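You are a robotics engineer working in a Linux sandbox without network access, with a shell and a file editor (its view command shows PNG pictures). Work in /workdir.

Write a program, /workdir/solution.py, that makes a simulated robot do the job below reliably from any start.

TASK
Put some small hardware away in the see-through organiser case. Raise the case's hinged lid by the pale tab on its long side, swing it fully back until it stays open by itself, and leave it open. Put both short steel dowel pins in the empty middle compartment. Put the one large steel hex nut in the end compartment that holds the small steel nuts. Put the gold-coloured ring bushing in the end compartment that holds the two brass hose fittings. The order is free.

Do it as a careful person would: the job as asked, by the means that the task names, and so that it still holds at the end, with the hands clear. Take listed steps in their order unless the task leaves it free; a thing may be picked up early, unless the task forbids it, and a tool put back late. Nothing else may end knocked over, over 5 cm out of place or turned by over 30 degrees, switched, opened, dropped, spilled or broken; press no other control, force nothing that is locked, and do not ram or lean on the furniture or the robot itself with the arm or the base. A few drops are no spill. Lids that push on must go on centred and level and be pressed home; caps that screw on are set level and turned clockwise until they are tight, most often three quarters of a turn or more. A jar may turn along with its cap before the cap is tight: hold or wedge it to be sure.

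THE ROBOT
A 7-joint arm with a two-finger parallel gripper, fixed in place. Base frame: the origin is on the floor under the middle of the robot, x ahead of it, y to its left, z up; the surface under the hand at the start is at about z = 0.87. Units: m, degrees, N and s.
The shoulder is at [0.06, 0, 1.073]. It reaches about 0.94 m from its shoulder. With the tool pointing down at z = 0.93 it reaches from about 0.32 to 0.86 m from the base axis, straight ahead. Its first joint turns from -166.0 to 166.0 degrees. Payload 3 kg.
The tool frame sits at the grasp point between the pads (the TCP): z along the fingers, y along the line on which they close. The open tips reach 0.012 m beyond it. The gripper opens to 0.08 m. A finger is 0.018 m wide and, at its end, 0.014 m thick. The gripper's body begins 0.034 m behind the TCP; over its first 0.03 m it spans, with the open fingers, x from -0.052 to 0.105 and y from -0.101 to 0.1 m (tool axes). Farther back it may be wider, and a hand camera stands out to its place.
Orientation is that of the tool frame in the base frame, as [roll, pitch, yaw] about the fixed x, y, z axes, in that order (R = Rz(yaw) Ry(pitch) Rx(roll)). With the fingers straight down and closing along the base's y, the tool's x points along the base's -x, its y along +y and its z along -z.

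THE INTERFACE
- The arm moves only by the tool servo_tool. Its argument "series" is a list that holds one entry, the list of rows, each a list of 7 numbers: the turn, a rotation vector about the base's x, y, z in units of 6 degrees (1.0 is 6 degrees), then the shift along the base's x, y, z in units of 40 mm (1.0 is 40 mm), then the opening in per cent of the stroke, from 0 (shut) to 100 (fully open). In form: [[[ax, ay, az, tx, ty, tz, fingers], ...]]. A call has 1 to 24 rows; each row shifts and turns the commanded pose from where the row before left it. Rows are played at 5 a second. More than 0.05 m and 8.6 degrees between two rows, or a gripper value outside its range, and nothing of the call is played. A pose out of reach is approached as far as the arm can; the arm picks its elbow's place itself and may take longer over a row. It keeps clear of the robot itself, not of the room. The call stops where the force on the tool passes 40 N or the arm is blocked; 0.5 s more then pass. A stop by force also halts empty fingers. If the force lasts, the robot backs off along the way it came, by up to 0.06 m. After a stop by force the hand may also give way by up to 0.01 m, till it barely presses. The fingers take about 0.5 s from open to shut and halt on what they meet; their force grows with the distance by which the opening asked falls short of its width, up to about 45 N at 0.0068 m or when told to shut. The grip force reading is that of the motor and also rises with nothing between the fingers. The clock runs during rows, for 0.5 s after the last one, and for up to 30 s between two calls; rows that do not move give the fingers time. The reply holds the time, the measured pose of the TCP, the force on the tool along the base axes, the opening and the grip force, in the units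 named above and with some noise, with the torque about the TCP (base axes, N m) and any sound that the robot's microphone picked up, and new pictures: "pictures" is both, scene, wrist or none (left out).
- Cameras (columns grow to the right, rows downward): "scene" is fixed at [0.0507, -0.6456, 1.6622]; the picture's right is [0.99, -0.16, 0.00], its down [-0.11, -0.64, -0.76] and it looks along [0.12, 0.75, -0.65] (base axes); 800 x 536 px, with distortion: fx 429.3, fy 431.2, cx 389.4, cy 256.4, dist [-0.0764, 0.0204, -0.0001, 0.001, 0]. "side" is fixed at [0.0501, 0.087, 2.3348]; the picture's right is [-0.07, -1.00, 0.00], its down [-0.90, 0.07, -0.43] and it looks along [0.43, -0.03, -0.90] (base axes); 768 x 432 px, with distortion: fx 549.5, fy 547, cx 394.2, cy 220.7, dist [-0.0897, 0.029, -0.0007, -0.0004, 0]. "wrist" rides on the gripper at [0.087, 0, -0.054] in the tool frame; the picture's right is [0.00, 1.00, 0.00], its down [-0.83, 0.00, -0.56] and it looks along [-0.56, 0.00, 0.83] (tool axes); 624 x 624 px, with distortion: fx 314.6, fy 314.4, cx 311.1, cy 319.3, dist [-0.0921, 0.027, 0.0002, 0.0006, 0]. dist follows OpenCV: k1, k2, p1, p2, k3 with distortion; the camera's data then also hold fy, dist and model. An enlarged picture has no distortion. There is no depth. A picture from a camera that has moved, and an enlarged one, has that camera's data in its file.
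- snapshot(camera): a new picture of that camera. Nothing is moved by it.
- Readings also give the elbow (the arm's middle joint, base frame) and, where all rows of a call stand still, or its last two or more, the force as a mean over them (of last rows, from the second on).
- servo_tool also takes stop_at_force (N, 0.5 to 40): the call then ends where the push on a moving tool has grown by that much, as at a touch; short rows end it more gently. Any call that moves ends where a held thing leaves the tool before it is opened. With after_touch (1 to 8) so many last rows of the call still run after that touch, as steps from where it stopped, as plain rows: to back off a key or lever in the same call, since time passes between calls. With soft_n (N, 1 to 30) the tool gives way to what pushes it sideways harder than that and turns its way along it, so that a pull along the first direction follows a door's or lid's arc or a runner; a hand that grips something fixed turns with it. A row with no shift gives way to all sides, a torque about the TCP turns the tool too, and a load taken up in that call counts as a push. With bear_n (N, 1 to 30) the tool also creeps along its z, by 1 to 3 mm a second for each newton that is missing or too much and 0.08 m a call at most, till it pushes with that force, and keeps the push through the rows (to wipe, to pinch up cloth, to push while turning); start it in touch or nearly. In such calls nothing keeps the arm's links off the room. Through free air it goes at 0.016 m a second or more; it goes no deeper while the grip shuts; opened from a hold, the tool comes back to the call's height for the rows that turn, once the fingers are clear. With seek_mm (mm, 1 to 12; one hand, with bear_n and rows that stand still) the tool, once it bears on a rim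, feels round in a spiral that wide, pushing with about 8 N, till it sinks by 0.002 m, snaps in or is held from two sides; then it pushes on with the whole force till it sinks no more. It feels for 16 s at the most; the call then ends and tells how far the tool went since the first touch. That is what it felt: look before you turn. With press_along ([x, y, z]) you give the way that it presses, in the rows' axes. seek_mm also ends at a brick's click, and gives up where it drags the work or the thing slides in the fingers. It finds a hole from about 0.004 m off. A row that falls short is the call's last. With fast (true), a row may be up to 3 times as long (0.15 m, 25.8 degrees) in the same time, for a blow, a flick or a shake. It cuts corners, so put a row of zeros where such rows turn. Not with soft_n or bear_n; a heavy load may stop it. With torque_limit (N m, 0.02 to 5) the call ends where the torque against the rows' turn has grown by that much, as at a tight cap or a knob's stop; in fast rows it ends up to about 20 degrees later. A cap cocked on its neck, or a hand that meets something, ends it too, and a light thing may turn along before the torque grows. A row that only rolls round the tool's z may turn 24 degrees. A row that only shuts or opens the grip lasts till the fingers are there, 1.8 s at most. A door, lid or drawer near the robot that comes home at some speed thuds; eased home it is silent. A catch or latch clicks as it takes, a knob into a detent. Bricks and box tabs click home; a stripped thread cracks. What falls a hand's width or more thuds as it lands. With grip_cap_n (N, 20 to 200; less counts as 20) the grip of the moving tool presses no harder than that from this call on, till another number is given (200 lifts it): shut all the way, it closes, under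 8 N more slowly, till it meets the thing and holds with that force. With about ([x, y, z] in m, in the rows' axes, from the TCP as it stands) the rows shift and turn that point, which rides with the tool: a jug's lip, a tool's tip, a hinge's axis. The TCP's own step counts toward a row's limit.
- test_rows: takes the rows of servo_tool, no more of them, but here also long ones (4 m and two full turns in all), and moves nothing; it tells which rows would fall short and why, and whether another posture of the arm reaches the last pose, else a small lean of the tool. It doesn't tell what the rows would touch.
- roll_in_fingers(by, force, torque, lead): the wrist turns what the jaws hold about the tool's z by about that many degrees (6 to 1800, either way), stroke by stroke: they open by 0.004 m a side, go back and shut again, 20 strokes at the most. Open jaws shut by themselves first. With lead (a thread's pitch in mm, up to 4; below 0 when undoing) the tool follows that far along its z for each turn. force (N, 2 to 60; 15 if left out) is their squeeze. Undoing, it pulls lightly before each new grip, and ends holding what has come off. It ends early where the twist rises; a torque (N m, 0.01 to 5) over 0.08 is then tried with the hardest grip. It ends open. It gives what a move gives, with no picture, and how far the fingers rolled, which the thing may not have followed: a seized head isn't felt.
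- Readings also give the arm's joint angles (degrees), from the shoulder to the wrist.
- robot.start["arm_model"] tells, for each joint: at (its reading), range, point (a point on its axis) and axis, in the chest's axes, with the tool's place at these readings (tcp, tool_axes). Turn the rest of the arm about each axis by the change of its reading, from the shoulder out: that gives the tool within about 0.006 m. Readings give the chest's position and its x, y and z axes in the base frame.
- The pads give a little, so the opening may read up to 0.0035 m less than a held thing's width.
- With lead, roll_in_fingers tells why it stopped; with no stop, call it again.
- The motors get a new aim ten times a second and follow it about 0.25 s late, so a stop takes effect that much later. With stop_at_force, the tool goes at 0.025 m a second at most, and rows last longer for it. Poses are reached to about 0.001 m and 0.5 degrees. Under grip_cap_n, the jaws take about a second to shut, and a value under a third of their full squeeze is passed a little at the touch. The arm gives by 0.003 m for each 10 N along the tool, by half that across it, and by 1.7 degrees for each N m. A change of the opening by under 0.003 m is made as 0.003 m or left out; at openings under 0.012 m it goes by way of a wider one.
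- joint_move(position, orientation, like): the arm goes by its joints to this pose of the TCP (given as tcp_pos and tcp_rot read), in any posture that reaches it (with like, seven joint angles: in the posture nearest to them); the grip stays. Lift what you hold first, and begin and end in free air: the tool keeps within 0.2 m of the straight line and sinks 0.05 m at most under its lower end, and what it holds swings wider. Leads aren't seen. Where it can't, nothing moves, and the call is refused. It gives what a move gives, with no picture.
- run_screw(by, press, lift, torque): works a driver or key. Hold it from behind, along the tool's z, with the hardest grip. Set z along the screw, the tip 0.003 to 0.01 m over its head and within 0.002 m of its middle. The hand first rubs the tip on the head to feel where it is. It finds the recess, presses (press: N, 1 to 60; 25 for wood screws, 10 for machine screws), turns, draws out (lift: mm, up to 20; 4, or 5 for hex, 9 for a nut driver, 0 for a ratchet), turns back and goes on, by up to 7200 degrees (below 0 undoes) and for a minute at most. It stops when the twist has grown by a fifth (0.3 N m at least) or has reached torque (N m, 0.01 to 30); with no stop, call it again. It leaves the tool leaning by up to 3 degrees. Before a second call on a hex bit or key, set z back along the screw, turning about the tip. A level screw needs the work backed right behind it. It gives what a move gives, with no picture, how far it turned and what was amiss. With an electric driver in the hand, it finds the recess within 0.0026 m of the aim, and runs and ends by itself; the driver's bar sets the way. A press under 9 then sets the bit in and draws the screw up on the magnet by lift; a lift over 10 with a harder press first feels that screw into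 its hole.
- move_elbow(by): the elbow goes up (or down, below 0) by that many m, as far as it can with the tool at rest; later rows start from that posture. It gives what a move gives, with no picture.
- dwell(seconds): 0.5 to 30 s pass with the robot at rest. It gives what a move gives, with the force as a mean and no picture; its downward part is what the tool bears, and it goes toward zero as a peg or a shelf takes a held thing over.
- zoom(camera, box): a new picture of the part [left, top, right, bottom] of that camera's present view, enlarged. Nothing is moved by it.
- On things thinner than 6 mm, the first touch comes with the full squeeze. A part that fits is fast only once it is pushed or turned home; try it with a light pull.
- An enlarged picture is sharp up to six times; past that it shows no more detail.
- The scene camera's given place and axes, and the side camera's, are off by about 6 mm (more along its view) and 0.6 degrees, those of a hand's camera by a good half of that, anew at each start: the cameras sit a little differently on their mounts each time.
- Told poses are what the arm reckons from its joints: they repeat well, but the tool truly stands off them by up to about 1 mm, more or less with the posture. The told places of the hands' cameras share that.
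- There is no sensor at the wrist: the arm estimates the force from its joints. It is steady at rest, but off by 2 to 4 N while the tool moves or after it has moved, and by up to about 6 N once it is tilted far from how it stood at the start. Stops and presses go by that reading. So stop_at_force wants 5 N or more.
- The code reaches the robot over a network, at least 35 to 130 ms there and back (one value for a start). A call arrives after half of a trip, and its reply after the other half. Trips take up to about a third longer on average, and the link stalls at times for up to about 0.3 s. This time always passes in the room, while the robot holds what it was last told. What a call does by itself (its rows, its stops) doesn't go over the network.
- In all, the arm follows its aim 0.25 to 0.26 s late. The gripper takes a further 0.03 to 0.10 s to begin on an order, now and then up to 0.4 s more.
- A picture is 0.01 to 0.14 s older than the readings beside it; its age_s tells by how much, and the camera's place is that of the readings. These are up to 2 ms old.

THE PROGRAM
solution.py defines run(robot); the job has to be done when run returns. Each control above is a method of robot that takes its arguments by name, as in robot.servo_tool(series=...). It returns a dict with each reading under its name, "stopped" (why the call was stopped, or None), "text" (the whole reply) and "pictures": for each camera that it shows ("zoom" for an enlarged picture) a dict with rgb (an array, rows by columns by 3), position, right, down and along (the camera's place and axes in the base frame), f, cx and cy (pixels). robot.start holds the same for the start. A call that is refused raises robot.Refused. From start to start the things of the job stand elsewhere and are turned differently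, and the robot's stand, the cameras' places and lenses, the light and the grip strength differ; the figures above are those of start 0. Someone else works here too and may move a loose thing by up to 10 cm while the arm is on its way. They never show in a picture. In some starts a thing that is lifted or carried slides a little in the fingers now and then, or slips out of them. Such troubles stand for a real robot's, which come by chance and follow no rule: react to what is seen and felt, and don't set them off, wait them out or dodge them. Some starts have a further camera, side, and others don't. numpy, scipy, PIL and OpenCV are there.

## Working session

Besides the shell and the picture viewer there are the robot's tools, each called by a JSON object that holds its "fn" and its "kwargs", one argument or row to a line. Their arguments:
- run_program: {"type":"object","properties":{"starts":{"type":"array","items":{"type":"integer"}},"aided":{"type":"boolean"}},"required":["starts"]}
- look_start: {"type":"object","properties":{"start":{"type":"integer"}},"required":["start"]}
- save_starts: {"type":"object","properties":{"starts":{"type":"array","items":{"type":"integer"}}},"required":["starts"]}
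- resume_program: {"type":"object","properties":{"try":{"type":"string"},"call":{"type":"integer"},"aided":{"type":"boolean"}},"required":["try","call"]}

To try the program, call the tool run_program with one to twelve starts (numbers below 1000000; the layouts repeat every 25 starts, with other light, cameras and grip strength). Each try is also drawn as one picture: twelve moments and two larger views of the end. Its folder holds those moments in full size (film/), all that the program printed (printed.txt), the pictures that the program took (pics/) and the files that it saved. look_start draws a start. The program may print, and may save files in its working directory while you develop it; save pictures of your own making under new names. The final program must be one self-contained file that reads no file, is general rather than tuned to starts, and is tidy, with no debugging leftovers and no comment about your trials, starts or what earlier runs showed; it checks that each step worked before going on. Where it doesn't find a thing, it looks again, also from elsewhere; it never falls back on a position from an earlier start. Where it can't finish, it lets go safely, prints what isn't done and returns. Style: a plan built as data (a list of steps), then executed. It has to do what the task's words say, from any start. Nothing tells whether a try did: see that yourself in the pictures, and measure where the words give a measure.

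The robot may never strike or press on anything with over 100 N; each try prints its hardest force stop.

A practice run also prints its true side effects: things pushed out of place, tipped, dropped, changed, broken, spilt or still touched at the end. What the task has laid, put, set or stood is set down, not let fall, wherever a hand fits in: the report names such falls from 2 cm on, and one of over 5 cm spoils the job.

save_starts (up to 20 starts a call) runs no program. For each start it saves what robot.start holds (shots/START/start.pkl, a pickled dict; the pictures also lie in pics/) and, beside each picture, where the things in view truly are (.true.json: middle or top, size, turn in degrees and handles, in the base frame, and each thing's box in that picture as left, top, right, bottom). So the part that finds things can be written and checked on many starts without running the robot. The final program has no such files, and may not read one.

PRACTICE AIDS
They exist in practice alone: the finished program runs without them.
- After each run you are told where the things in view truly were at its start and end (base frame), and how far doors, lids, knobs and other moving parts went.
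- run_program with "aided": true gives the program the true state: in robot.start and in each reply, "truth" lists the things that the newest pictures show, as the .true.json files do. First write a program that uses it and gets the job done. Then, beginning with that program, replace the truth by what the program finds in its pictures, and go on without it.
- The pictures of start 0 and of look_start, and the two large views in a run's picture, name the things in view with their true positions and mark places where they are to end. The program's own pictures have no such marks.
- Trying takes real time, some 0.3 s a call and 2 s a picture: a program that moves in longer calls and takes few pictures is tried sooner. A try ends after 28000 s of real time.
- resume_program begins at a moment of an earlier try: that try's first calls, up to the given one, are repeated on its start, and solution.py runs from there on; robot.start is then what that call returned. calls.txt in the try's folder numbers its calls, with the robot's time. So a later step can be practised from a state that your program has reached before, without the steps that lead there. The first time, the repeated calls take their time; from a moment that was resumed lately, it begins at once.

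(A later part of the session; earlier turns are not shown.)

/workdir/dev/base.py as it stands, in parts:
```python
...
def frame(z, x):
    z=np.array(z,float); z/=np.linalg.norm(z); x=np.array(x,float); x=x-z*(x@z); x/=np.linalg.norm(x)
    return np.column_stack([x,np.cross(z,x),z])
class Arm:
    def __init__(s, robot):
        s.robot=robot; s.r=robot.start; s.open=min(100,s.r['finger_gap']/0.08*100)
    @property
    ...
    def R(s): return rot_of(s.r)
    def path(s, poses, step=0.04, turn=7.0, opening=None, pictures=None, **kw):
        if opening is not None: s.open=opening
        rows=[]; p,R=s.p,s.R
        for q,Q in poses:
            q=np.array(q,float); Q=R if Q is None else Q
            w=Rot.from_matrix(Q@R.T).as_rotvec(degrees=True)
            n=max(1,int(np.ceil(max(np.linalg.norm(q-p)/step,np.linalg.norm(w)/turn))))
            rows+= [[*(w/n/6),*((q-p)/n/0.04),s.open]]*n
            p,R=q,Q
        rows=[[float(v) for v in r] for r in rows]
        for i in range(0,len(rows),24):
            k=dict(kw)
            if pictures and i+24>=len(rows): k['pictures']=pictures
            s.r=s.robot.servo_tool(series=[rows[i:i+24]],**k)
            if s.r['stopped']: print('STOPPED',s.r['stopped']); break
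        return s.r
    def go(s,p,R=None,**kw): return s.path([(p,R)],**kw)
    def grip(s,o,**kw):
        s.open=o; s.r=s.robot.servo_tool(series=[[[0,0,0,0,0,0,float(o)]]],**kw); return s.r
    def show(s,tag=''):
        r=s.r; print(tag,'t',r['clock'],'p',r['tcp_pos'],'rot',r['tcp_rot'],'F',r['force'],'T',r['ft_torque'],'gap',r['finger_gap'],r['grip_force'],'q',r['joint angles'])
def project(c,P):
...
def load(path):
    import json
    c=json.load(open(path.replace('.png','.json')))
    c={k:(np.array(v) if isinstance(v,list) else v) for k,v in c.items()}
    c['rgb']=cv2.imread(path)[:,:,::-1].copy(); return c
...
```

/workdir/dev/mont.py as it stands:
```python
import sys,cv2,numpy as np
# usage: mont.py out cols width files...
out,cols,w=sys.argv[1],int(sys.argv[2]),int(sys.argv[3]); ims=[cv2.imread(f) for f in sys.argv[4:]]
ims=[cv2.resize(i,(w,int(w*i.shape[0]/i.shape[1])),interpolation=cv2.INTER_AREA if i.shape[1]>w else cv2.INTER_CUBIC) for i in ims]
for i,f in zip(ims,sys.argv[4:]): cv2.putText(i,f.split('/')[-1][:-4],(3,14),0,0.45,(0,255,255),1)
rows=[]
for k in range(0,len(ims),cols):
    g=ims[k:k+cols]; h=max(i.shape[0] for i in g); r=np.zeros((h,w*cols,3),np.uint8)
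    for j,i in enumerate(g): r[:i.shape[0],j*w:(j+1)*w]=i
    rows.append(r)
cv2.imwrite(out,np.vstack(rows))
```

View /tmp/a.png

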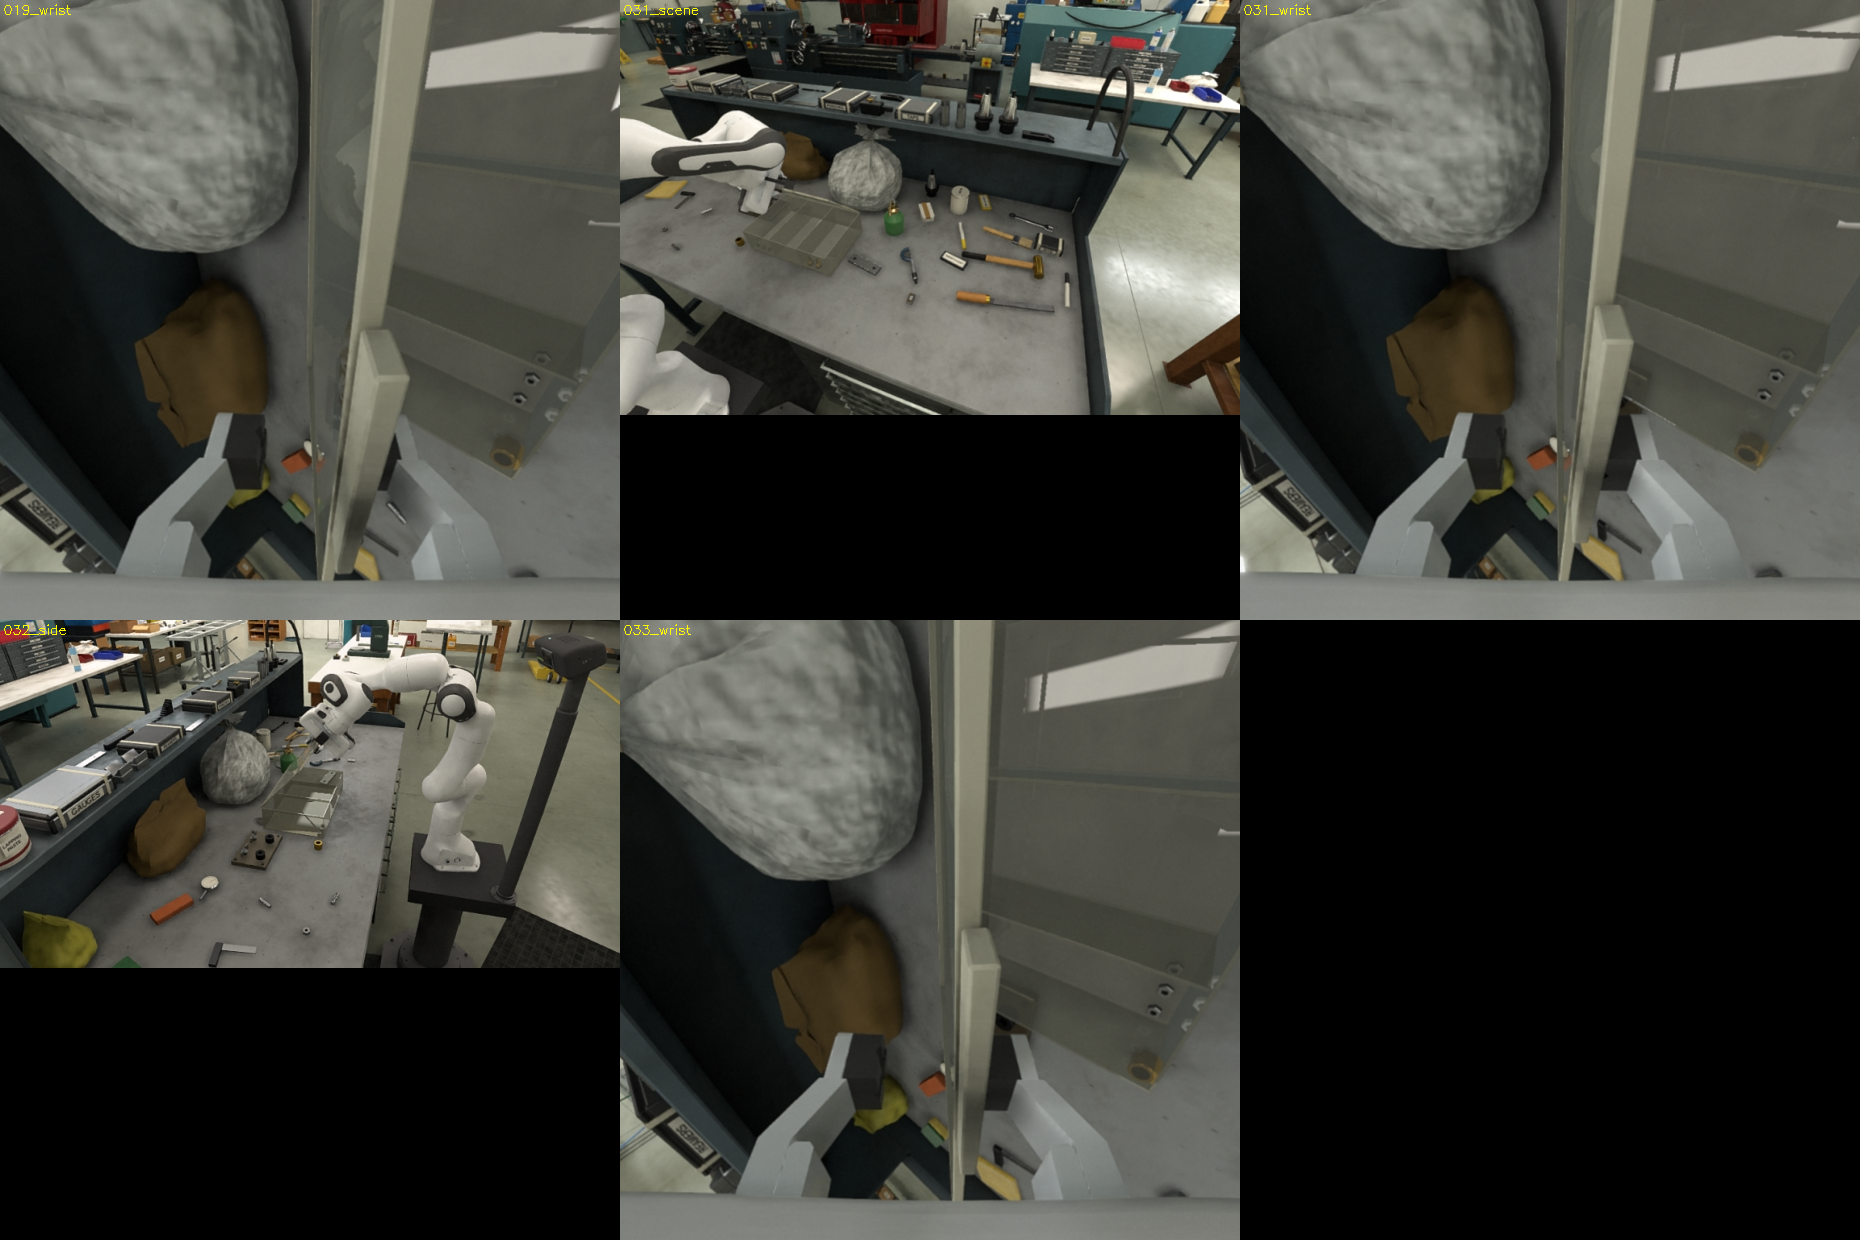

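```bash
cd /workdir; cat > dev/kin.py <<'EOF'
import numpy as np, pickle
from scipy.spatial.transform import Rotation as Rot
def rotm(a,t):
    K=np.array([[0,-a[2],a[1]],[a[2],0,-a[0]],[-a[1],a[0],0]]); return np.eye(3)+np.sin(t)*K+(1-np.cos(t))*K@K
class Kin:
    def __init__(s,start):
        m=start['arm_model']; s.at=np.radians(m['at']); s.lo,s.hi=np.radians(m['range']).T
        c=np.array(start['chest position'])
        s.pt=np.array(m['point'])+c; s.ax=np.array(m['axis']); s.ax/=np.linalg.norm(s.ax,axis=1)[:,None]
        s.tcp=np.array(m['tcp'])+c; s.R0=np.array(m['tool_axes']).T
    def fk(s,q):
        R=np.eye(3);t=np.zeros(3);P=[];A=[]
        for i in range(7):
            P.append(R@s.pt[i]+t);A.append(R@s.ax[i])
            Ri=rotm(s.ax[i],q[i]-s.at[i]); t=t+R@(s.pt[i]-Ri@s.pt[i]); R=R@Ri
        return R@s.tcp+t,R@s.R0,np.array(P),np.array(A)
    def ik(s,p,Q,q,it=60,null=0.3):
        q=q.copy(); mid=(s.lo+s.hi)/2; half=(s.hi-s.lo)/2
        for k in range(it):
            x,R,P,A=s.fk(q)
            e=np.r_[p-x,0.3*Rot.from_matrix(Q@R.T).as_rotvec()]
            J=np.vstack([np.cross(A,x-P).T,0.3*A.T])
            Ji=J.T@np.linalg.inv(J@J.T+1e-4*np.eye(6))
            g=-null*((q-mid)/half)**5*(k<it-8)
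            dq=Ji@e+(np.eye(7)-Ji@J)@g
            dq*=min(1,0.25/np.abs(dq).max()) if np.abs(dq).max()>0 else 1
            q=np.clip(q+dq,s.lo,s.hi)
        return q,np.linalg.norm(e)
EOF
cat > /tmp/t.py <<'EOF'
exec(open('dev/base.py').read()); exec(open('dev/kin.py').read())
st=pickle.load(open('shots/0/start.pkl','rb')); K=Kin(st)
Z=np.array([0,0,1.])
import json,glob
def case(s):
    for f in glob.glob(f'shots/{s}/pics/*.true.json'):
        for t in json.load(open(f))['things']:
            if t['name'].endswith('lid'):
                l=np.array(t['axis']); l/=np.linalg.norm(l); return np.array(t['pivot']),np.cross(l,Z),l
def pose(C,th,t,phi,side,gap,d=0.016,u=0.247,w=-0.003,off=0):
    piv,n,l=C; th,t=np.radians([th,t])
    H=piv+u*(-n*np.cos(th)+Z*np.sin(th))+w*(n*np.sin(th)+Z*np.cos(th))+off*l
    R=frame(n*np.sin(t)-Z*np.cos(t),side*l)
    return H+(d-0.012)*R[:,2]+side*gap/2*R[:,1],R@rotm([0,1,0],np.radians(phi))
np.set_printoptions(precision=0,suppress=True,linewidth=200)
for s in [6,3,8,9,4,7,14]:
    C=case(s); print('== start',s)
    for side in (-1,1):
      for phi in (-25,25,45):
        q=K.at.copy(); 
        p,R=pose(C,0,0,0,side,0.04)
        az=np.arctan2(p[1],p[0]-0.06); q=np.radians([np.degrees(az),-20,0,110,0,90,90*side])
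        q,e=K.ik(p+[0,0,0.2],R,q)
        out=[]
        for k,(th,t,f,dz) in enumerate([(0,0,1,0.15),(0,30,1,0.12),(0,58,1,0.08),(0,58,1,0),(20,55,1,0),(50,35,0.7,0),(80,20,0.3,0),(105,30,0,0)]):
            p,R=pose(C,th,t,phi*f,side,0.04); q,e=K.ik(p+[0,0,dz],R,q,30)
            if k in(3,7): 
                x,R,P,A=K.fk(q)
                out.append(f'{np.degrees(q)} e={e*1000:.0f} rw={np.hypot(P[4][0]-0.06,P[4][1]):.2f} rf={np.hypot(*(x-0.2*R[:,2]-[0.06,0,0])[:2]):.2f}')
        print(side,phi,*out)
EOF
python3 /tmp/t.py
```

```text
== start 6
-1 -25 [ -23.  -61.  -71.  174.   23.    6. -171.] e=72 rw=0.21 rf=0.29 [ -39.    2.  -16.  106.    8.   43. -104.] e=0 rw=0.48 rf=0.56
-1 25 [-125.  -42.   76.  174.   -6.  -33.  -57.] e=87 rw=0.21 rf=0.28 [ -19.    2.  -36.  106.    9.   43. -105.] e=0 rw=0.48 rf=0.56
-1 45 [ -79.  -37.   33.  174. -112.   31.   39.] e=3 rw=0.20 rf=0.22 [ -34.    2.  -21.  106.    8.   43. -104.] e=0 rw=0.48 rf=0.56
1 -25 [-53.  -7.  13. 174.  33. -33.  76.] e=121 rw=0.21 rf=0.27 [-94.   2.  39. 106.   5.  43.  78.] e=0 rw=0.48 rf=0.56
1 25 [-64. -31. -16. 172.  88.  44. -31.] e=0 rw=0.22 rf=0.26 [-77.   2.  22. 106.   6.  43.  77.] e=0 rw=0.48 rf=0.56
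1 45 [-67. -17. -23. 162.  70.  69. -30.] e=0 rw=0.27 rf=0.33 [-69.   2.  14. 106.   7.  43.  77.] e=0 rw=0.48 rf=0.56
== start 3
-1 -25 [ -23.  -64.  -87.  167.   -6.   19. -159.] e=0 rw=0.25 rf=0.34 [  -7.   13.  -63.   99.   29.   50. -125.] e=0 rw=0.51 rf=0.59
-1 25 [ -93.   -2.   14.  174.   -5.  -33. -104.] e=119 rw=0.21 rf=0.28 [ -46.    7.  -19.  100.   16.   47. -117.] e=0 rw=0.51 rf=0.59
-1 45 [ -64.  -26.   -7.  170. -141.   39.   40.] e=0 rw=0.23 rf=0.23 [ -36.    7.  -30.   99.   18.   47. -119.] e=0 rw=0.51 rf=0.59
1 -25 [-24.  -4. -55. 174.  -3. -33.  72.] e=117 rw=0.21 rf=0.28 [-85.   7.  23. 100.   9.  46.  67.] e=0 rw=0.51 rf=0.59
1 25 [-59. -19. -36. 160.  74.  51. -32.] e=0 rw=0.28 rf=0.34 [-63.   6.  -1. 100.  13.  46.  64.] e=0 rw=0.51 rf=0.59
1 45 [-64.  -3. -37. 148.  63.  79. -32.] e=0 rw=0.35 rf=0.41 [-55.   6.  -9. 100.  14.  46.  64.] e=0 rw=0.51 rf=0.59
== start 8
-1 -25 [ -18.  -65.  -92.  151.   -7.   31. -162.] e=0 rw=0.34 rf=0.43 [  49.  -36. -102.   88.  -31.   55.  -99.] e=0 rw=0.56 rf=0.63
-1 25 [-70.   5. -32. 169. -31. -33. -98.] e=158 rw=0.23 rf=0.29 [ -43.   16.  -34.   88.   29.   54. -131.] e=0 rw=0.55 rf=0.63
-1 45 [ -27.  -31.  -65.  161. -157.   42.   25.] e=0 rw=0.28 rf=0.27 [ -27.   22.  -56.   87.   40.   58. -136.] e=0 rw=0.55 rf=0.63
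1 -25 [  2. -33. -95. 171.   0. -33.  37.] e=106 rw=0.23 rf=0.30 [-75.  14.   3.  89.  16.  51.  56.] e=0 rw=0.55 rf=0.63
1 25 [-61.  -3. -45. 145.  71.  66. -34.] e=0 rw=0.37 rf=0.43 [-53.  15. -23.  88.  25.  53.  51.] e=0 rw=0.55 rf=0.63
1 45 [-70.  13. -40. 131.  63.  93. -34.] e=0 rw=0.44 rf=0.50 [-47.  16. -30.  88.  27.  54.  50.] e=0 rw=0.55 rf=0.63
== start 9
-1 -25 [  35.  -60.  -78.  174.   15.   -0. -166.] e=8 rw=0.21 rf=0.30 [  21.    9.  -33.   98.   14.   45. -108.] e=0 rw=0.52 rf=0.60
-1 25 [-91. -38.  84. 174.  -4. -33. -60.] e=73 rw=0.21 rf=0.28 [   6.    8.  -17.   98.   11.   45. -106.] e=0 rw=0.52 rf=0.60
-1 45 [ -45.  -31.   42.  168. -115.   30.   43.] e=0 rw=0.24 rf=0.25 [  -4.    8.   -6.   98.    8.   45. -104.] e=0 rw=0.52 rf=0.60
1 -25 [-17.  -2.  20. 174.  31. -33.  75.] e=131 rw=0.21 rf=0.27 [-122.  -35.   93.   95.   53.   60.   52.] e=0 rw=0.52 rf=0.60
1 25 [-29. -22.  -3. 166.  95.  49. -33.] e=0 rw=0.25 rf=0.29 [-38.   9.  30.  98.   1.  44.  80.] e=0 rw=0.52 rf=0.60
1 45 [-38. -10.  -4. 157.  76.  72. -31.] e=0 rw=0.30 rf=0.36 [-34.   8.  25.  98.   2.  44.  80.] e=0 rw=0.52 rf=0.60
== start 4
-1 -25 [  67.  -55.  -86.  174.    5.  -26. -145.] e=0 rw=0.21 rf=0.28 [ 25.  17. -31.  88.  13.  48. -98.] e=0 rw=0.56 rf=0.64
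-1 25 [-72. -59.  84. 174. -17. -31. -26.] e=0 rw=0.21 rf=0.28 [ -4.  15.   4.  88.  -1.  47. -90.] e=0 rw=0.56 rf=0.64
-1 45 [-23. -17.  39. 160. -94.  49.  31.] e=0 rw=0.29 rf=0.33 [ -7.  15.   7.  88.  -2.  47. -90.] e=0 rw=0.56 rf=0.64
1 -25 [-76. -31. 101. 171.  40. -33.  99.] e=26 rw=0.22 rf=0.28 [-123.  -49.   91.   84.   64.   67.   60.] e=0 rw=0.57 rf=0.64
1 25 [-23. -20.  16. 163. 118.  41. -35.] e=0 rw=0.27 rf=0.28 [-16.  16.  18.  88.  -6.  47.  93.] e=0 rw=0.56 rf=0.64
1 45 [-33. -12.  12. 159.  95.  63. -30.] e=0 rw=0.29 rf=0.34 [-15.  16.  16.  88.  -6.  47.  92.] e=0 rw=0.56 rf=0.64
== start 7
-1 -25 [ -16.  -37.   64.  163.  129.   56. -201.] e=0 rw=0.27 rf=0.29 [ -80.  -47.   97.   79.   58.   64. -114.] e=0 rw=0.58 rf=0.65
-1 25 [  13.  -20.   43.  157. -114.   27.   45.] e=0 rw=0.30 rf=0.31 [ 44.  19.   5.  82.  -4.  49. -85.] e=0 rw=0.57 rf=0.65
-1 45 [ 32. -10.  36. 154. -89.  57.  30.] e=0 rw=0.32 rf=0.36 [ 38.  20.  12.  82.  -7.  49. -84.] e=0 rw=0.57 rf=0.65
1 -25 [-18. -70. 102. 152. 124.   7.  40.] e=0 rw=0.33 rf=0.31 [-79. -53.  91.  78.  66.  69.  64.] e=0 rw=0.59 rf=0.65
1 25 [ 17. -19.  29. 160. 127.  38. -36.] e=0 rw=0.28 rf=0.29 [37. 20. 13. 82. -8. 49. 97.] e=0 rw=0.57 rf=0.65
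1 45 [ 15. -12.  19. 158. 103.  59. -30.] e=0 rw=0.30 rf=0.34 [40. 19.  9. 82. -6. 49. 96.] e=0 rw=0.57 rf=0.65
== start 14
-1 -25 [ -38.   -5.  -27.  148.  104.   41. -209.] e=29 rw=0.35 rf=0.38 [ -43.   34.  -16.   60.   16.   57. -104.] e=0 rw=0.63 rf=0.71
-1 25 [ -49.   -6.   -7.  148. -142.   27.   49.] e=0 rw=0.35 rf=0.34 [ -42.   34.  -17.   60.   17.   57. -104.] e=0 rw=0.63 rf=0.71
-1 45 [ -60.   -4.   14.  149. -113.   48.   32.] e=0 rw=0.35 rf=0.37 [-56.  33.   5.  61.   1.  56. -98.] e=0 rw=0.63 rf=0.71
1 -25 [-155.  -29.  108.  162.   13.  -33.  104.] e=66 rw=0.28 rf=0.34 [-164.  -55.   91.   74.   73.   74.   53.] e=285 rw=0.59 rf=0.67
1 25 [-52.  -5. -14. 148. 104.  42. -34.] e=0 rw=0.35 rf=0.38 [-41.  34. -20.  60.  18.  58.  75.] e=0 rw=0.63 rf=0.71
1 45 [-61.   3. -13. 141.  85.  67. -27.] e=0 rw=0.39 rf=0.44 [-39.  35. -23.  60.  21.  58.  74.] e=0 rw=0.63 rf=0.71
```

```bash
cd /workdir; cat > solution.py <<'EOF'
import numpy as np
exec(open('/workdir/dev/base.py').read())
Z=np.array([0,0,1.])
def lid(r): return [t for t in r['truth'] if t['name'].endswith('lid')][0]
def run(robot):
    a=Arm(robot); sc=robot.start['pictures']['scene']
    L=lid(robot.start); piv=np.array(L['pivot']); l=np.array(L['axis']); l/=np.linalg.norm(l); n=np.cross(l,Z)
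    piv0=piv.copy(); side=1
    def pose(th,t,phi,gap,s=0.001,u=0.247,w=-0.003):
        th,t=np.radians([th,t])
        H=piv+u*(-n*np.cos(th)+Z*np.sin(th))+w*(n*np.sin(th)+Z*np.cos(th))
        R=frame(n*np.sin(t)-Z*np.cos(t),side*l)
        return H+s*R[:,2]+side*gap/2*R[:,1],R@Rot.from_rotvec([0,phi,0],degrees=True).as_matrix()
    def rep(tag):
        r=a.r; print(tag,'lid',lid(r)['now'],'slid %.4f'%((lid(r)['pivot']-piv0)@n),'F',r['force'],'q',[round(q) for q in r['joint angles']], [t[:90] for t in r['text'].split('\n')[9:-2] if not t.startswith('joints allow')])
    p,R=pose(0,0,0,0.08); a.go(p+0.25*Z,R)
    p,R=pose(0,0,45,0.08); a.go(p+0.15*Z,R); rep('lean')
    p,R=pose(0,65,45,0.08); a.go(p+0.04*Z-0.035*n,R); rep('above')
    a.go(p-0.007*Z-0.035*n,R,step=0.02)
    a.go(p-0.007*Z,R,step=0.01,pictures='both'); rep('in')
    for th,t,f,g,s in [(4,65,45,.08,.001),(10,63,45,.08,.001),(20,58,45,.07,.001),(35,48,40,.05,.002),(50,38,30,0.035,.003),(65,28,20,0.025,.004),(80,20,10,0.02,.005),(90,20,0,0.02,.005),(95,22,0,0.022,.005),(100,25,0,0.025,.005),(105,30,0,0.028,.005)]:
        p,R=pose(th,t,f,g,s); a.go(p,R,step=0.004 if th<5 else 0.012,turn=4,opening=g/0.08*100); rep(th)
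    a.r=robot.dwell(seconds=1); rep('wait')
    robot.snapshot(camera='wrist')
    for i in range(4):
        a.go(a.p-0.006*a.R[:,2],step=0.005); rep('up')
    for i in range(2):
        a.r=robot.dwell(seconds=0.5); rep('wait')
    a.go(a.p-0.15*n+[0,0,0.03],frame(-Z,l),pictures='both'); rep('end')
    robot.snapshot(camera='side')
    a.go(piv-0.115*n+0.15*Z,frame(-Z,-n),pictures='wrist'); rep('end')
EOF
```

```text
(no output)
```

{"fn": "run_program", "kwargs": {
  "starts": [6],
  "aided": true
}}

```text
start 6: the program ran to its end; ended at 40 s after 27 calls; force stops 0; side effects: none; picture: runs/006_start6/film.png
truly, at the start (base frame, m): fitting organiser box lid middle [0.309, -0.394, 0.967], turned to -0.0 degrees (shut 0.0, open 150.0); dowel pin middle [0.569, 0.011, 0.876], turned 38.0 degrees; fitting organiser box middle compartment top [0.311, -0.396, 0.873], turned -135.0 degrees; dowel pin middle [0.892, -0.034, 0.876], turned -154.0 degrees; hex nut middle [0.735, 0.039, 0.875], turned -55.0 degrees; fitting organiser box left compartment top [0.394, -0.313, 0.873], turned -135.0 degrees; bronze bushing middle [0.387, -0.046, 0.882], turned -88.0 degrees; fitting organiser box right compartment top [0.229, -0.478, 0.873], turned -135.0 degrees; fitting organiser box middle [0.311, -0.396, 0.917], turned -135.0 degrees
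truly, at the end (base frame, m): fitting organiser box lid middle [0.459, -0.544, 1.037], turned to 142.9 degrees (shut 0.0, open 150.0); dowel pin middle [0.569, 0.011, 0.876], turned 38.0 degrees; fitting organiser box middle compartment top [0.311, -0.396, 0.873], turned -135.0 degrees; dowel pin middle [0.892, -0.034, 0.876], turned -154.0 degrees; hex nut middle [0.735, 0.039, 0.875], turned -55.0 degrees; fitting organiser box left compartment top [0.394, -0.313, 0.873], turned -135.0 degrees; bronze bushing middle [0.387, -0.046, 0.882], turned -88.0 degrees; fitting organiser box right compartment top [0.229, -0.478, 0.873], turned -135.0 degrees; fitting organiser box middle [0.311, -0.396, 0.917], turned -135.0 degrees; hose fitting middle [0.187, -0.387, 0.891], turned -128.0 degrees; hose fitting middle [0.164, -0.412, 0.891], turned -134.0 degrees; hex nut middle [0.316, -0.257, 0.876], turned -138.0 degrees; hex nut middle [0.335, -0.237, 0.876], turned -130.0 degrees; hex nut middle [0.356, -0.217, 0.876], turned -127.0 degrees; steel link middle [0.106, -0.559, 0.875], turned -145.0 degrees; right wing nut middle [0.58, -0.297, 0.897], turned -135.0 degrees
truly, parts that move: fitting organiser box lid turns from 0 (shut) to 150 (open) degrees: -0 at the start, -0 to 142.9 on the way, 142.9 at the end
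lean lid -0.0 slid 0.0000 F [-0.3, 1.1, 0.1] q [-72, -18, -6, 135, 35, 91, 48] []
above lid -0.0 slid 0.0000 F [0.7, 2.1, -1.0] q [-71, -32, -26, 167, 63, 72, -25] []
in lid -0.0 slid 0.0000 F [0.7, 3.0, -1.8] q [-64, -18, -28, 163, 73, 70, -36] []
4 lid 3.8 slid 0.0000 F [0.3, 3.4, -3.4] q [-66, -23, -25, 163, 71, 70, -31] []
10 lid 9.8 slid 0.0000 F [0.1, 2.6, -3.1] q [-67, -26, -24, 162, 69, 70, -24] []
20 lid 20.1 slid 0.0000 F [-0.6, 2.3, -1.8] q [-67, -30, -20, 158, 64, 70, -11] []
35 lid 34.8 slid 0.0007 F [0.0, 2.6, -1.4] q [-67, -33, -13, 153, 60, 65, 8] []
50 lid 50.0 slid 0.0007 F [0.3, 2.7, -1.7] q [-69, -31, -3, 144, 51, 59, 28] []
65 lid 65.2 slid 0.0007 F [-1.0, 1.9, -0.8] q [-72, -24, 5, 132, 37, 58, 47] []
80 lid 80.8 slid 0.0007 F [-1.3, 2.2, 0.0] q [-74, -13, 12, 118, 21, 60, 64] []
90 lid 91.5 slid 0.0007 F [-0.1, 2.2, 0.9] q [-74, -7, 17, 112, 7, 56, 76] []
95 lid 97.2 slid 0.0007 F [-0.3, 1.4, -0.3] q [-73, -4, 17, 109, 6, 54, 76] []
100 lid 113.0 slid 0.0007 F [-0.8, 1.6, -0.8] q [-73, -1, 17, 108, 6, 49, 76] []
105 lid 142.9 slid 0.0007 F [-0.3, 2.4, 0.2] q [-72, 1, 18, 107, 7, 42, 76] []
wait lid 142.9 slid 0.0007 F [-0.2, 2.8, 0.0] q [-72, 1, 18, 107, 7, 42, 76] ['elbow: [0.1091, -0.072, 1.3878]']
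up lid 142.9 slid 0.0007 F [1.1, 0.3, -1.6] q [-72, 0, 17, 107, 7, 43, 76] []
up lid 142.9 slid 0.0007 F [0.8, 1.3, -1.1] q [-72, 0, 17, 107, 8, 44, 76] []
up lid 142.9 slid 0.0007 F [-0.3, 1.4, -0.9] q [-72, -1, 17, 107, 8, 44, 76] []
up lid 142.9 slid 0.0007 F [0.2, 1.7, -0.2] q [-72, -2, 17, 107, 8, 45, 76] []
wait lid 142.9 slid 0.0007 F [0.2, 1.4, -0.1] q [-72, -2, 17, 107, 8, 45, 76] ['elbow: [0.1039, -0.06, 1.3909]']
wait lid 142.9 slid 0.0007 F [0.1, 1.4, -0.2] q [-72, -2, 17, 107, 8, 45, 76] ['elbow: [0.1039, -0.06, 1.3909]']
end lid 142.9 slid 0.0007 F [0.7, 0.4, -0.8] q [-78, -12, 19, 103, 4, 88, 75] []
end lid 142.9 slid 0.0007 F [-0.2, 0.1, 0.2] q [-68, -16, 10, 129, 3, 67, -15] []
```

```bash
cd /workdir; cat runs/006_start6/printed.txt | cut -c1-200 | head -8;  python3 dev/mont.py /tmp/a.png 4 480 $(ls runs/006_start6/pics/*.png | grep -v 000_)
```

```text
lean lid -0.0 slid 0.0000 F [-0.3, 1.1, 0.1] q [-72, -18, -6, 135, 35, 91, 48] []
above lid -0.0 slid 0.0000 F [0.7, 2.1, -1.0] q [-71, -32, -26, 167, 63, 72, -25] []
in lid -0.0 slid 0.0000 F [0.7, 3.0, -1.8] q [-64, -18, -28, 163, 73, 70, -36] []
4 lid 3.8 slid 0.0000 F [0.3, 3.4, -3.4] q [-66, -23, -25, 163, 71, 70, -31] []
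10 lid 9.8 slid 0.0000 F [0.1, 2.6, -3.1] q [-67, -26, -24, 162, 69, 70, -24] []
20 lid 20.1 slid 0.0000 F [-0.6, 2.3, -1.8] q [-67, -30, -20, 158, 64, 70, -11] []
35 lid 34.8 slid 0.0007 F [0.0, 2.6, -1.4] q [-67, -33, -13, 153, 60, 65, 8] []
50 lid 50.0 slid 0.0007 F [0.3, 2.7, -1.7] q [-69, -31, -3, 144, 51, 59, 28] []
```

View /tmp/a.png

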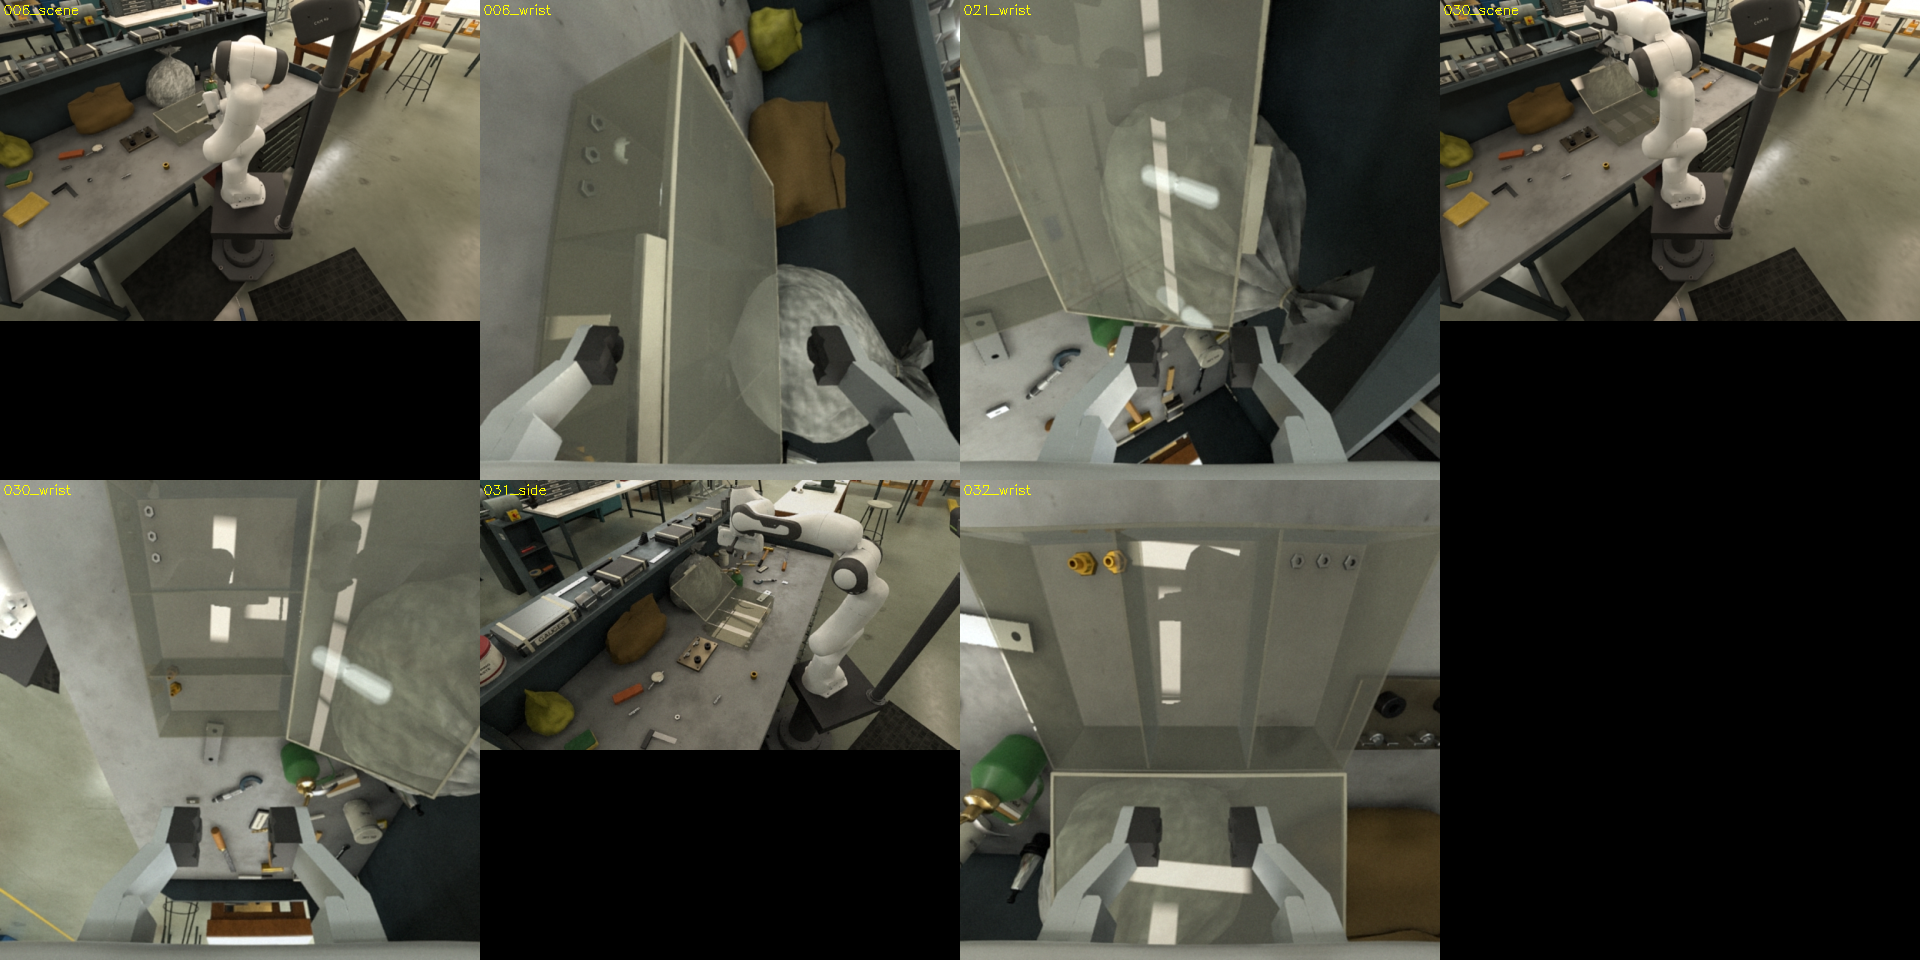

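```bash
cd /workdir; cat > solution.py <<'EOF'
import numpy as np
exec(open('/workdir/dev/base.py').read())
Z=np.array([0,0,1.])
def th(r,name): return [t for t in r['truth'] if name in t['name']]
def run(robot):
    a=Arm(robot)
    L=th(robot.start,'lid')[0]; piv=np.array(L['pivot']); l=np.array(L['axis']); l/=np.linalg.norm(l); n=np.cross(l,Z)
    c=piv-0.115*n; c[2]=0.87
    def rep(tag):
        r=a.r; print(tag,'t',r['clock'],'p',r['tcp_pos'],'F',r['force'],'gap',r['finger_gap'],r['grip_force'],'slid',np.round(th(r,'lid')[0]['pivot']-piv,3),[k for k in r if k not in robot.start])
    p0=a.p
    for i in range(10): a.r=robot.servo_tool(series=[[[0,0,0,0.0125,0,0,50]]])
    print('10 x 0.5mm',a.p-p0)
    for name,P,yaw,comp in [('bush',[0.387,-0.046],-45,-1),('pin',[0.569,0.011],38,0)]:
        x=-np.array([np.cos(np.radians(yaw)),np.sin(np.radians(yaw)),0])
        a.go([*P,1.05],frame(-Z,x),opening=65,pictures='wrist')
        a.go([*P,0.95],frame(-Z,x),pictures='wrist')
        a.go([*P,0.888],frame(-Z,x),step=0.015,stop_at_force=8); rep('low')
        a.go([*P,0.876],frame(-Z,x),step=0.001,stop_at_force=6); rep('touch')
        a.r=robot.dwell(seconds=0.5); rep('dwell')
        a.go(a.p+0.002*Z); rep('back')
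        a.grip(0,pictures='wrist'); rep('shut')
        a.go([*P,1.0],step=0.02,pictures='wrist'); rep('up')
        g=c+comp*0.1165*l-0.012*l; R=frame(-Z,-l)
        a.go(g+0.14*Z,R,step=0.025,pictures='wrist'); rep('over')
        a.go(g+0.14*Z,R)
        a.go(g+0.025*Z,R,step=0.01,stop_at_force=6); rep('in')
        if not a.r['stopped']:
            a.go(g+0.008*Z,R,step=0.001,stop_at_force=6,pictures='both'); rep('floor')
        a.grip(a.r['finger_gap']/0.08*100+18); rep('open'); print(th(a.r,'bushing' if name=='bush' else 'pin'))
        a.go(g+0.15*Z,R,step=0.015,pictures='wrist'); rep('out')
EOF
```

```text
(no output)
```

{"fn": "resume_program", "kwargs": {
  "try": "006_start6",
  "call": 27,
  "aided": true
}}

```text
start 6: the program ran to its end; ended at 112 s after 38 calls; force stops 0; side effects: none; picture: runs/007_start6/film.png
truly, at the start (base frame, m): fitting organiser box lid middle [0.309, -0.394, 0.967], turned to -0.0 degrees (shut 0.0, open 150.0); dowel pin middle [0.569, 0.011, 0.876], turned 38.0 degrees; fitting organiser box middle compartment top [0.311, -0.396, 0.873], turned -135.0 degrees; dowel pin middle [0.892, -0.034, 0.876], turned -154.0 degrees; hex nut middle [0.735, 0.039, 0.875], turned -55.0 degrees; fitting organiser box left compartment top [0.394, -0.313, 0.873], turned -135.0 degrees; bronze bushing middle [0.387, -0.046, 0.882], turned -88.0 degrees; fitting organiser box right compartment top [0.229, -0.478, 0.873], turned -135.0 degrees; fitting organiser box middle [0.311, -0.396, 0.917], turned -135.0 degrees
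truly, at the end (base frame, m): fitting organiser box lid middle [0.459, -0.544, 1.037], turned to 142.9 degrees (shut 0.0, open 150.0); dowel pin middle [0.303, -0.404, 0.879], turned 45.0 degrees; fitting organiser box middle compartment top [0.311, -0.396, 0.873], turned -135.0 degrees; dowel pin middle [0.892, -0.034, 0.876], turned -154.0 degrees; hex nut middle [0.735, 0.039, 0.875], turned -55.0 degrees; fitting organiser box left compartment top [0.394, -0.313, 0.873], turned -135.0 degrees; bronze bushing middle [0.221, -0.488, 0.885], turned 0.0 degrees; fitting organiser box right compartment top [0.229, -0.478, 0.873], turned -135.0 degrees; fitting organiser box middle [0.311, -0.396, 0.917], turned -135.0 degrees; hose fitting middle [0.187, -0.387, 0.891], turned -128.0 degrees; hose fitting middle [0.164, -0.412, 0.891], turned -134.0 degrees; hex nut middle [0.316, -0.257, 0.876], turned -138.0 degrees; hex nut middle [0.335, -0.237, 0.876], turned -130.0 degrees; hex nut middle [0.356, -0.217, 0.876], turned -127.0 degrees; steel link middle [0.106, -0.559, 0.875], turned -145.0 degrees; right wing nut middle [0.58, -0.297, 0.897], turned -135.0 degrees
truly, parts that move: fitting organiser box lid turns from 0 (shut) to 150 (open) degrees: -0 at the start, -0 to 142.9 on the way, 142.9 at the end
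[0. 0. 0.] []
over t 66.5 p [0.2196, -0.4874, 1.0088] F [-0.1, 0.6, -0.4] gap 0.027 25.9 slid [0. 0. 0.] []
in t 72.4 p [0.221, -0.487, 0.895] F [-0.2, 0.7, 0.3] gap 0.027 26.1 slid [0. 0. 0.] []
STOPPED stopped in row 13: the force on the tool changed by as much as was asked; the commanded pose now lies on the row's line, as far along as the tool got
floor t 75.5 p [0.2217, -0.4875, 0.8878] F [-0.1, 1.1, 1.1] gap 0.027 25.9 slid [0. 0. 0.] ['stopped in row 13']
open t 76.5 p [0.2217, -0.4875, 0.8878] F [0.3, 0.7, 0.4] gap 0.0411 0.1 slid [0. 0. 0.] ['mean force']
[{'name': 'bronze bushing', 'centre': [0.221, -0.488, 0.885], 'size': [0.028, 0.028, 0.025], 'yaw': 0.0, 'tilt': 0, 'foot_top_z': [0.873, 0.898]}]
out t 78.9 p [0.2202, -0.4862, 1.02] F [-0.7, -0.8, 0.1] gap 0.0411 0.0 slid [0. 0. 0.] []
low t 87.1 p [0.5689, 0.011, 0.8883] F [0.7, 0.4, 0.5] gap 0.0522 0.2 slid [0. 0. 0.] []
STOPPED stopped in row 11: the force on the tool changed by as much as was asked; the commanded pose now lies on the row's line, as far along as the tool got
touch t 90.0 p [0.5695, 0.0101, 0.8825] F [0.4, 1.3, -0.6] gap 0.0522 0.1 slid [0. 0. 0.] ['stopped in row 11']
dwell t 91.0 p [0.5696, 0.0101, 0.8826] F [0.7, 1.3, -0.6] gap 0.0522 0.1 slid [0. 0. 0.] ['mean force']
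back t 91.8 p [0.5687, 0.0104, 0.8844] F [0.2, 2.2, 0.8] gap 0.0522 0.1 slid [0. 0. 0.] []
shut t 92.8 p [0.5687, 0.0104, 0.8844] F [0.0, 2.2, 0.7] gap 0.0107 26.1 slid [0. 0. 0.] ['mean force']
up t 94.7 p [0.5688, 0.0113, 1.0008] F [0.1, 0.2, -0.3] gap 0.0104 25.7 slid [0. 0. 0.] []
over t 99.3 p [0.3024, -0.4047, 1.0106] F [1.0, 1.3, 0.4] gap 0.0104 26.2 slid [0. 0. 0.] []
in t 105.3 p [0.3025, -0.4041, 0.8955] F [1.0, 0.9, 0.6] gap 0.0104 26.3 slid [0. 0. 0.] []
STOPPED stopped in row 12: the force on the tool changed by as much as was asked; the commanded pose now lies on the row's line, as far along as the tool got
floor t 108.2 p [0.3025, -0.4046, 0.8875] F [-0.1, 1.0, 2.4] gap 0.0107 25.9 slid [0. 0. 0.] ['stopped in row 12']
open t 109.2 p [0.3025, -0.4046, 0.8875] F [0.1, 0.7, 1.8] gap 0.0255 0.1 slid [0. 0. 0.] ['mean force']
[{'name': 'dowel pin', 'centre': [0.303, -0.404, 0.879], 'size': [0.045, 0.012, 0.012], 'yaw': 45.0, 'tilt': 0, 'foot_top_z': [0.873, 0.885]}, {'name': 'dowel pin', 'centre': [0.892, -0.034, 0.876], 'size': [0.045, 0.012, 0.012], 'yaw': -154.0, 'tilt': 0, 'foot_top_z': [0.87, 0.882]}]
out t 111.6 p [0.304, -0.4044, 1.0197] F [0.6, 1.0, -0.5] gap 0.0255 0.1 slid [0. 0. 0.] []
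```

```bash
cd /workdir; head -9 runs/007_start6/printed.txt | cut -c1-160; python3 dev/mont.py /tmp/a.png 5 390 $(ls runs/007_start6/pics/*wrist.png | tail -14 | head -10)
```

```text
10 x 0.5mm [ 3.9e-03  0.0e+00 -1.0e-04]
low t 55.1 p [0.3878, -0.0462, 0.8881] F [-0.4, 1.0, -0.1] gap 0.0522 0.1 slid [0. 0. 0.] []
STOPPED stopped in row 9: the force on the tool changed by as much as was asked; the commanded pose now lies on the row's line, as far along as the tool got
touch t 57.4 p [0.387, -0.046, 0.8827] F [0.5, 0.6, 1.0] gap 0.0522 0.1 slid [0. 0. 0.] ['stopped in row 9']
dwell t 58.5 p [0.387, -0.0459, 0.8827] F [0.5, 0.6, 0.9] gap 0.0522 0.1 slid [0. 0. 0.] ['mean force']
back t 59.3 p [0.3867, -0.0461, 0.8849] F [0.1, 1.5, -0.5] gap 0.0522 0.1 slid [0. 0. 0.] []
shut t 60.3 p [0.3867, -0.046, 0.8849] F [0.2, 1.2, -0.8] gap 0.027 26.5 slid [0. 0. 0.] ['mean force']
up t 62.1 p [0.3876, -0.0457, 1.0] F [0.9, 0.0, -1.1] gap 0.027 26.7 slid [0. 0. 0.] []
over t 66.5 p [0.2196, -0.4874, 1.0088] F [-0.1, 0.6, -0.4] gap 0.027 25.9 slid [0. 0. 0.] []
```

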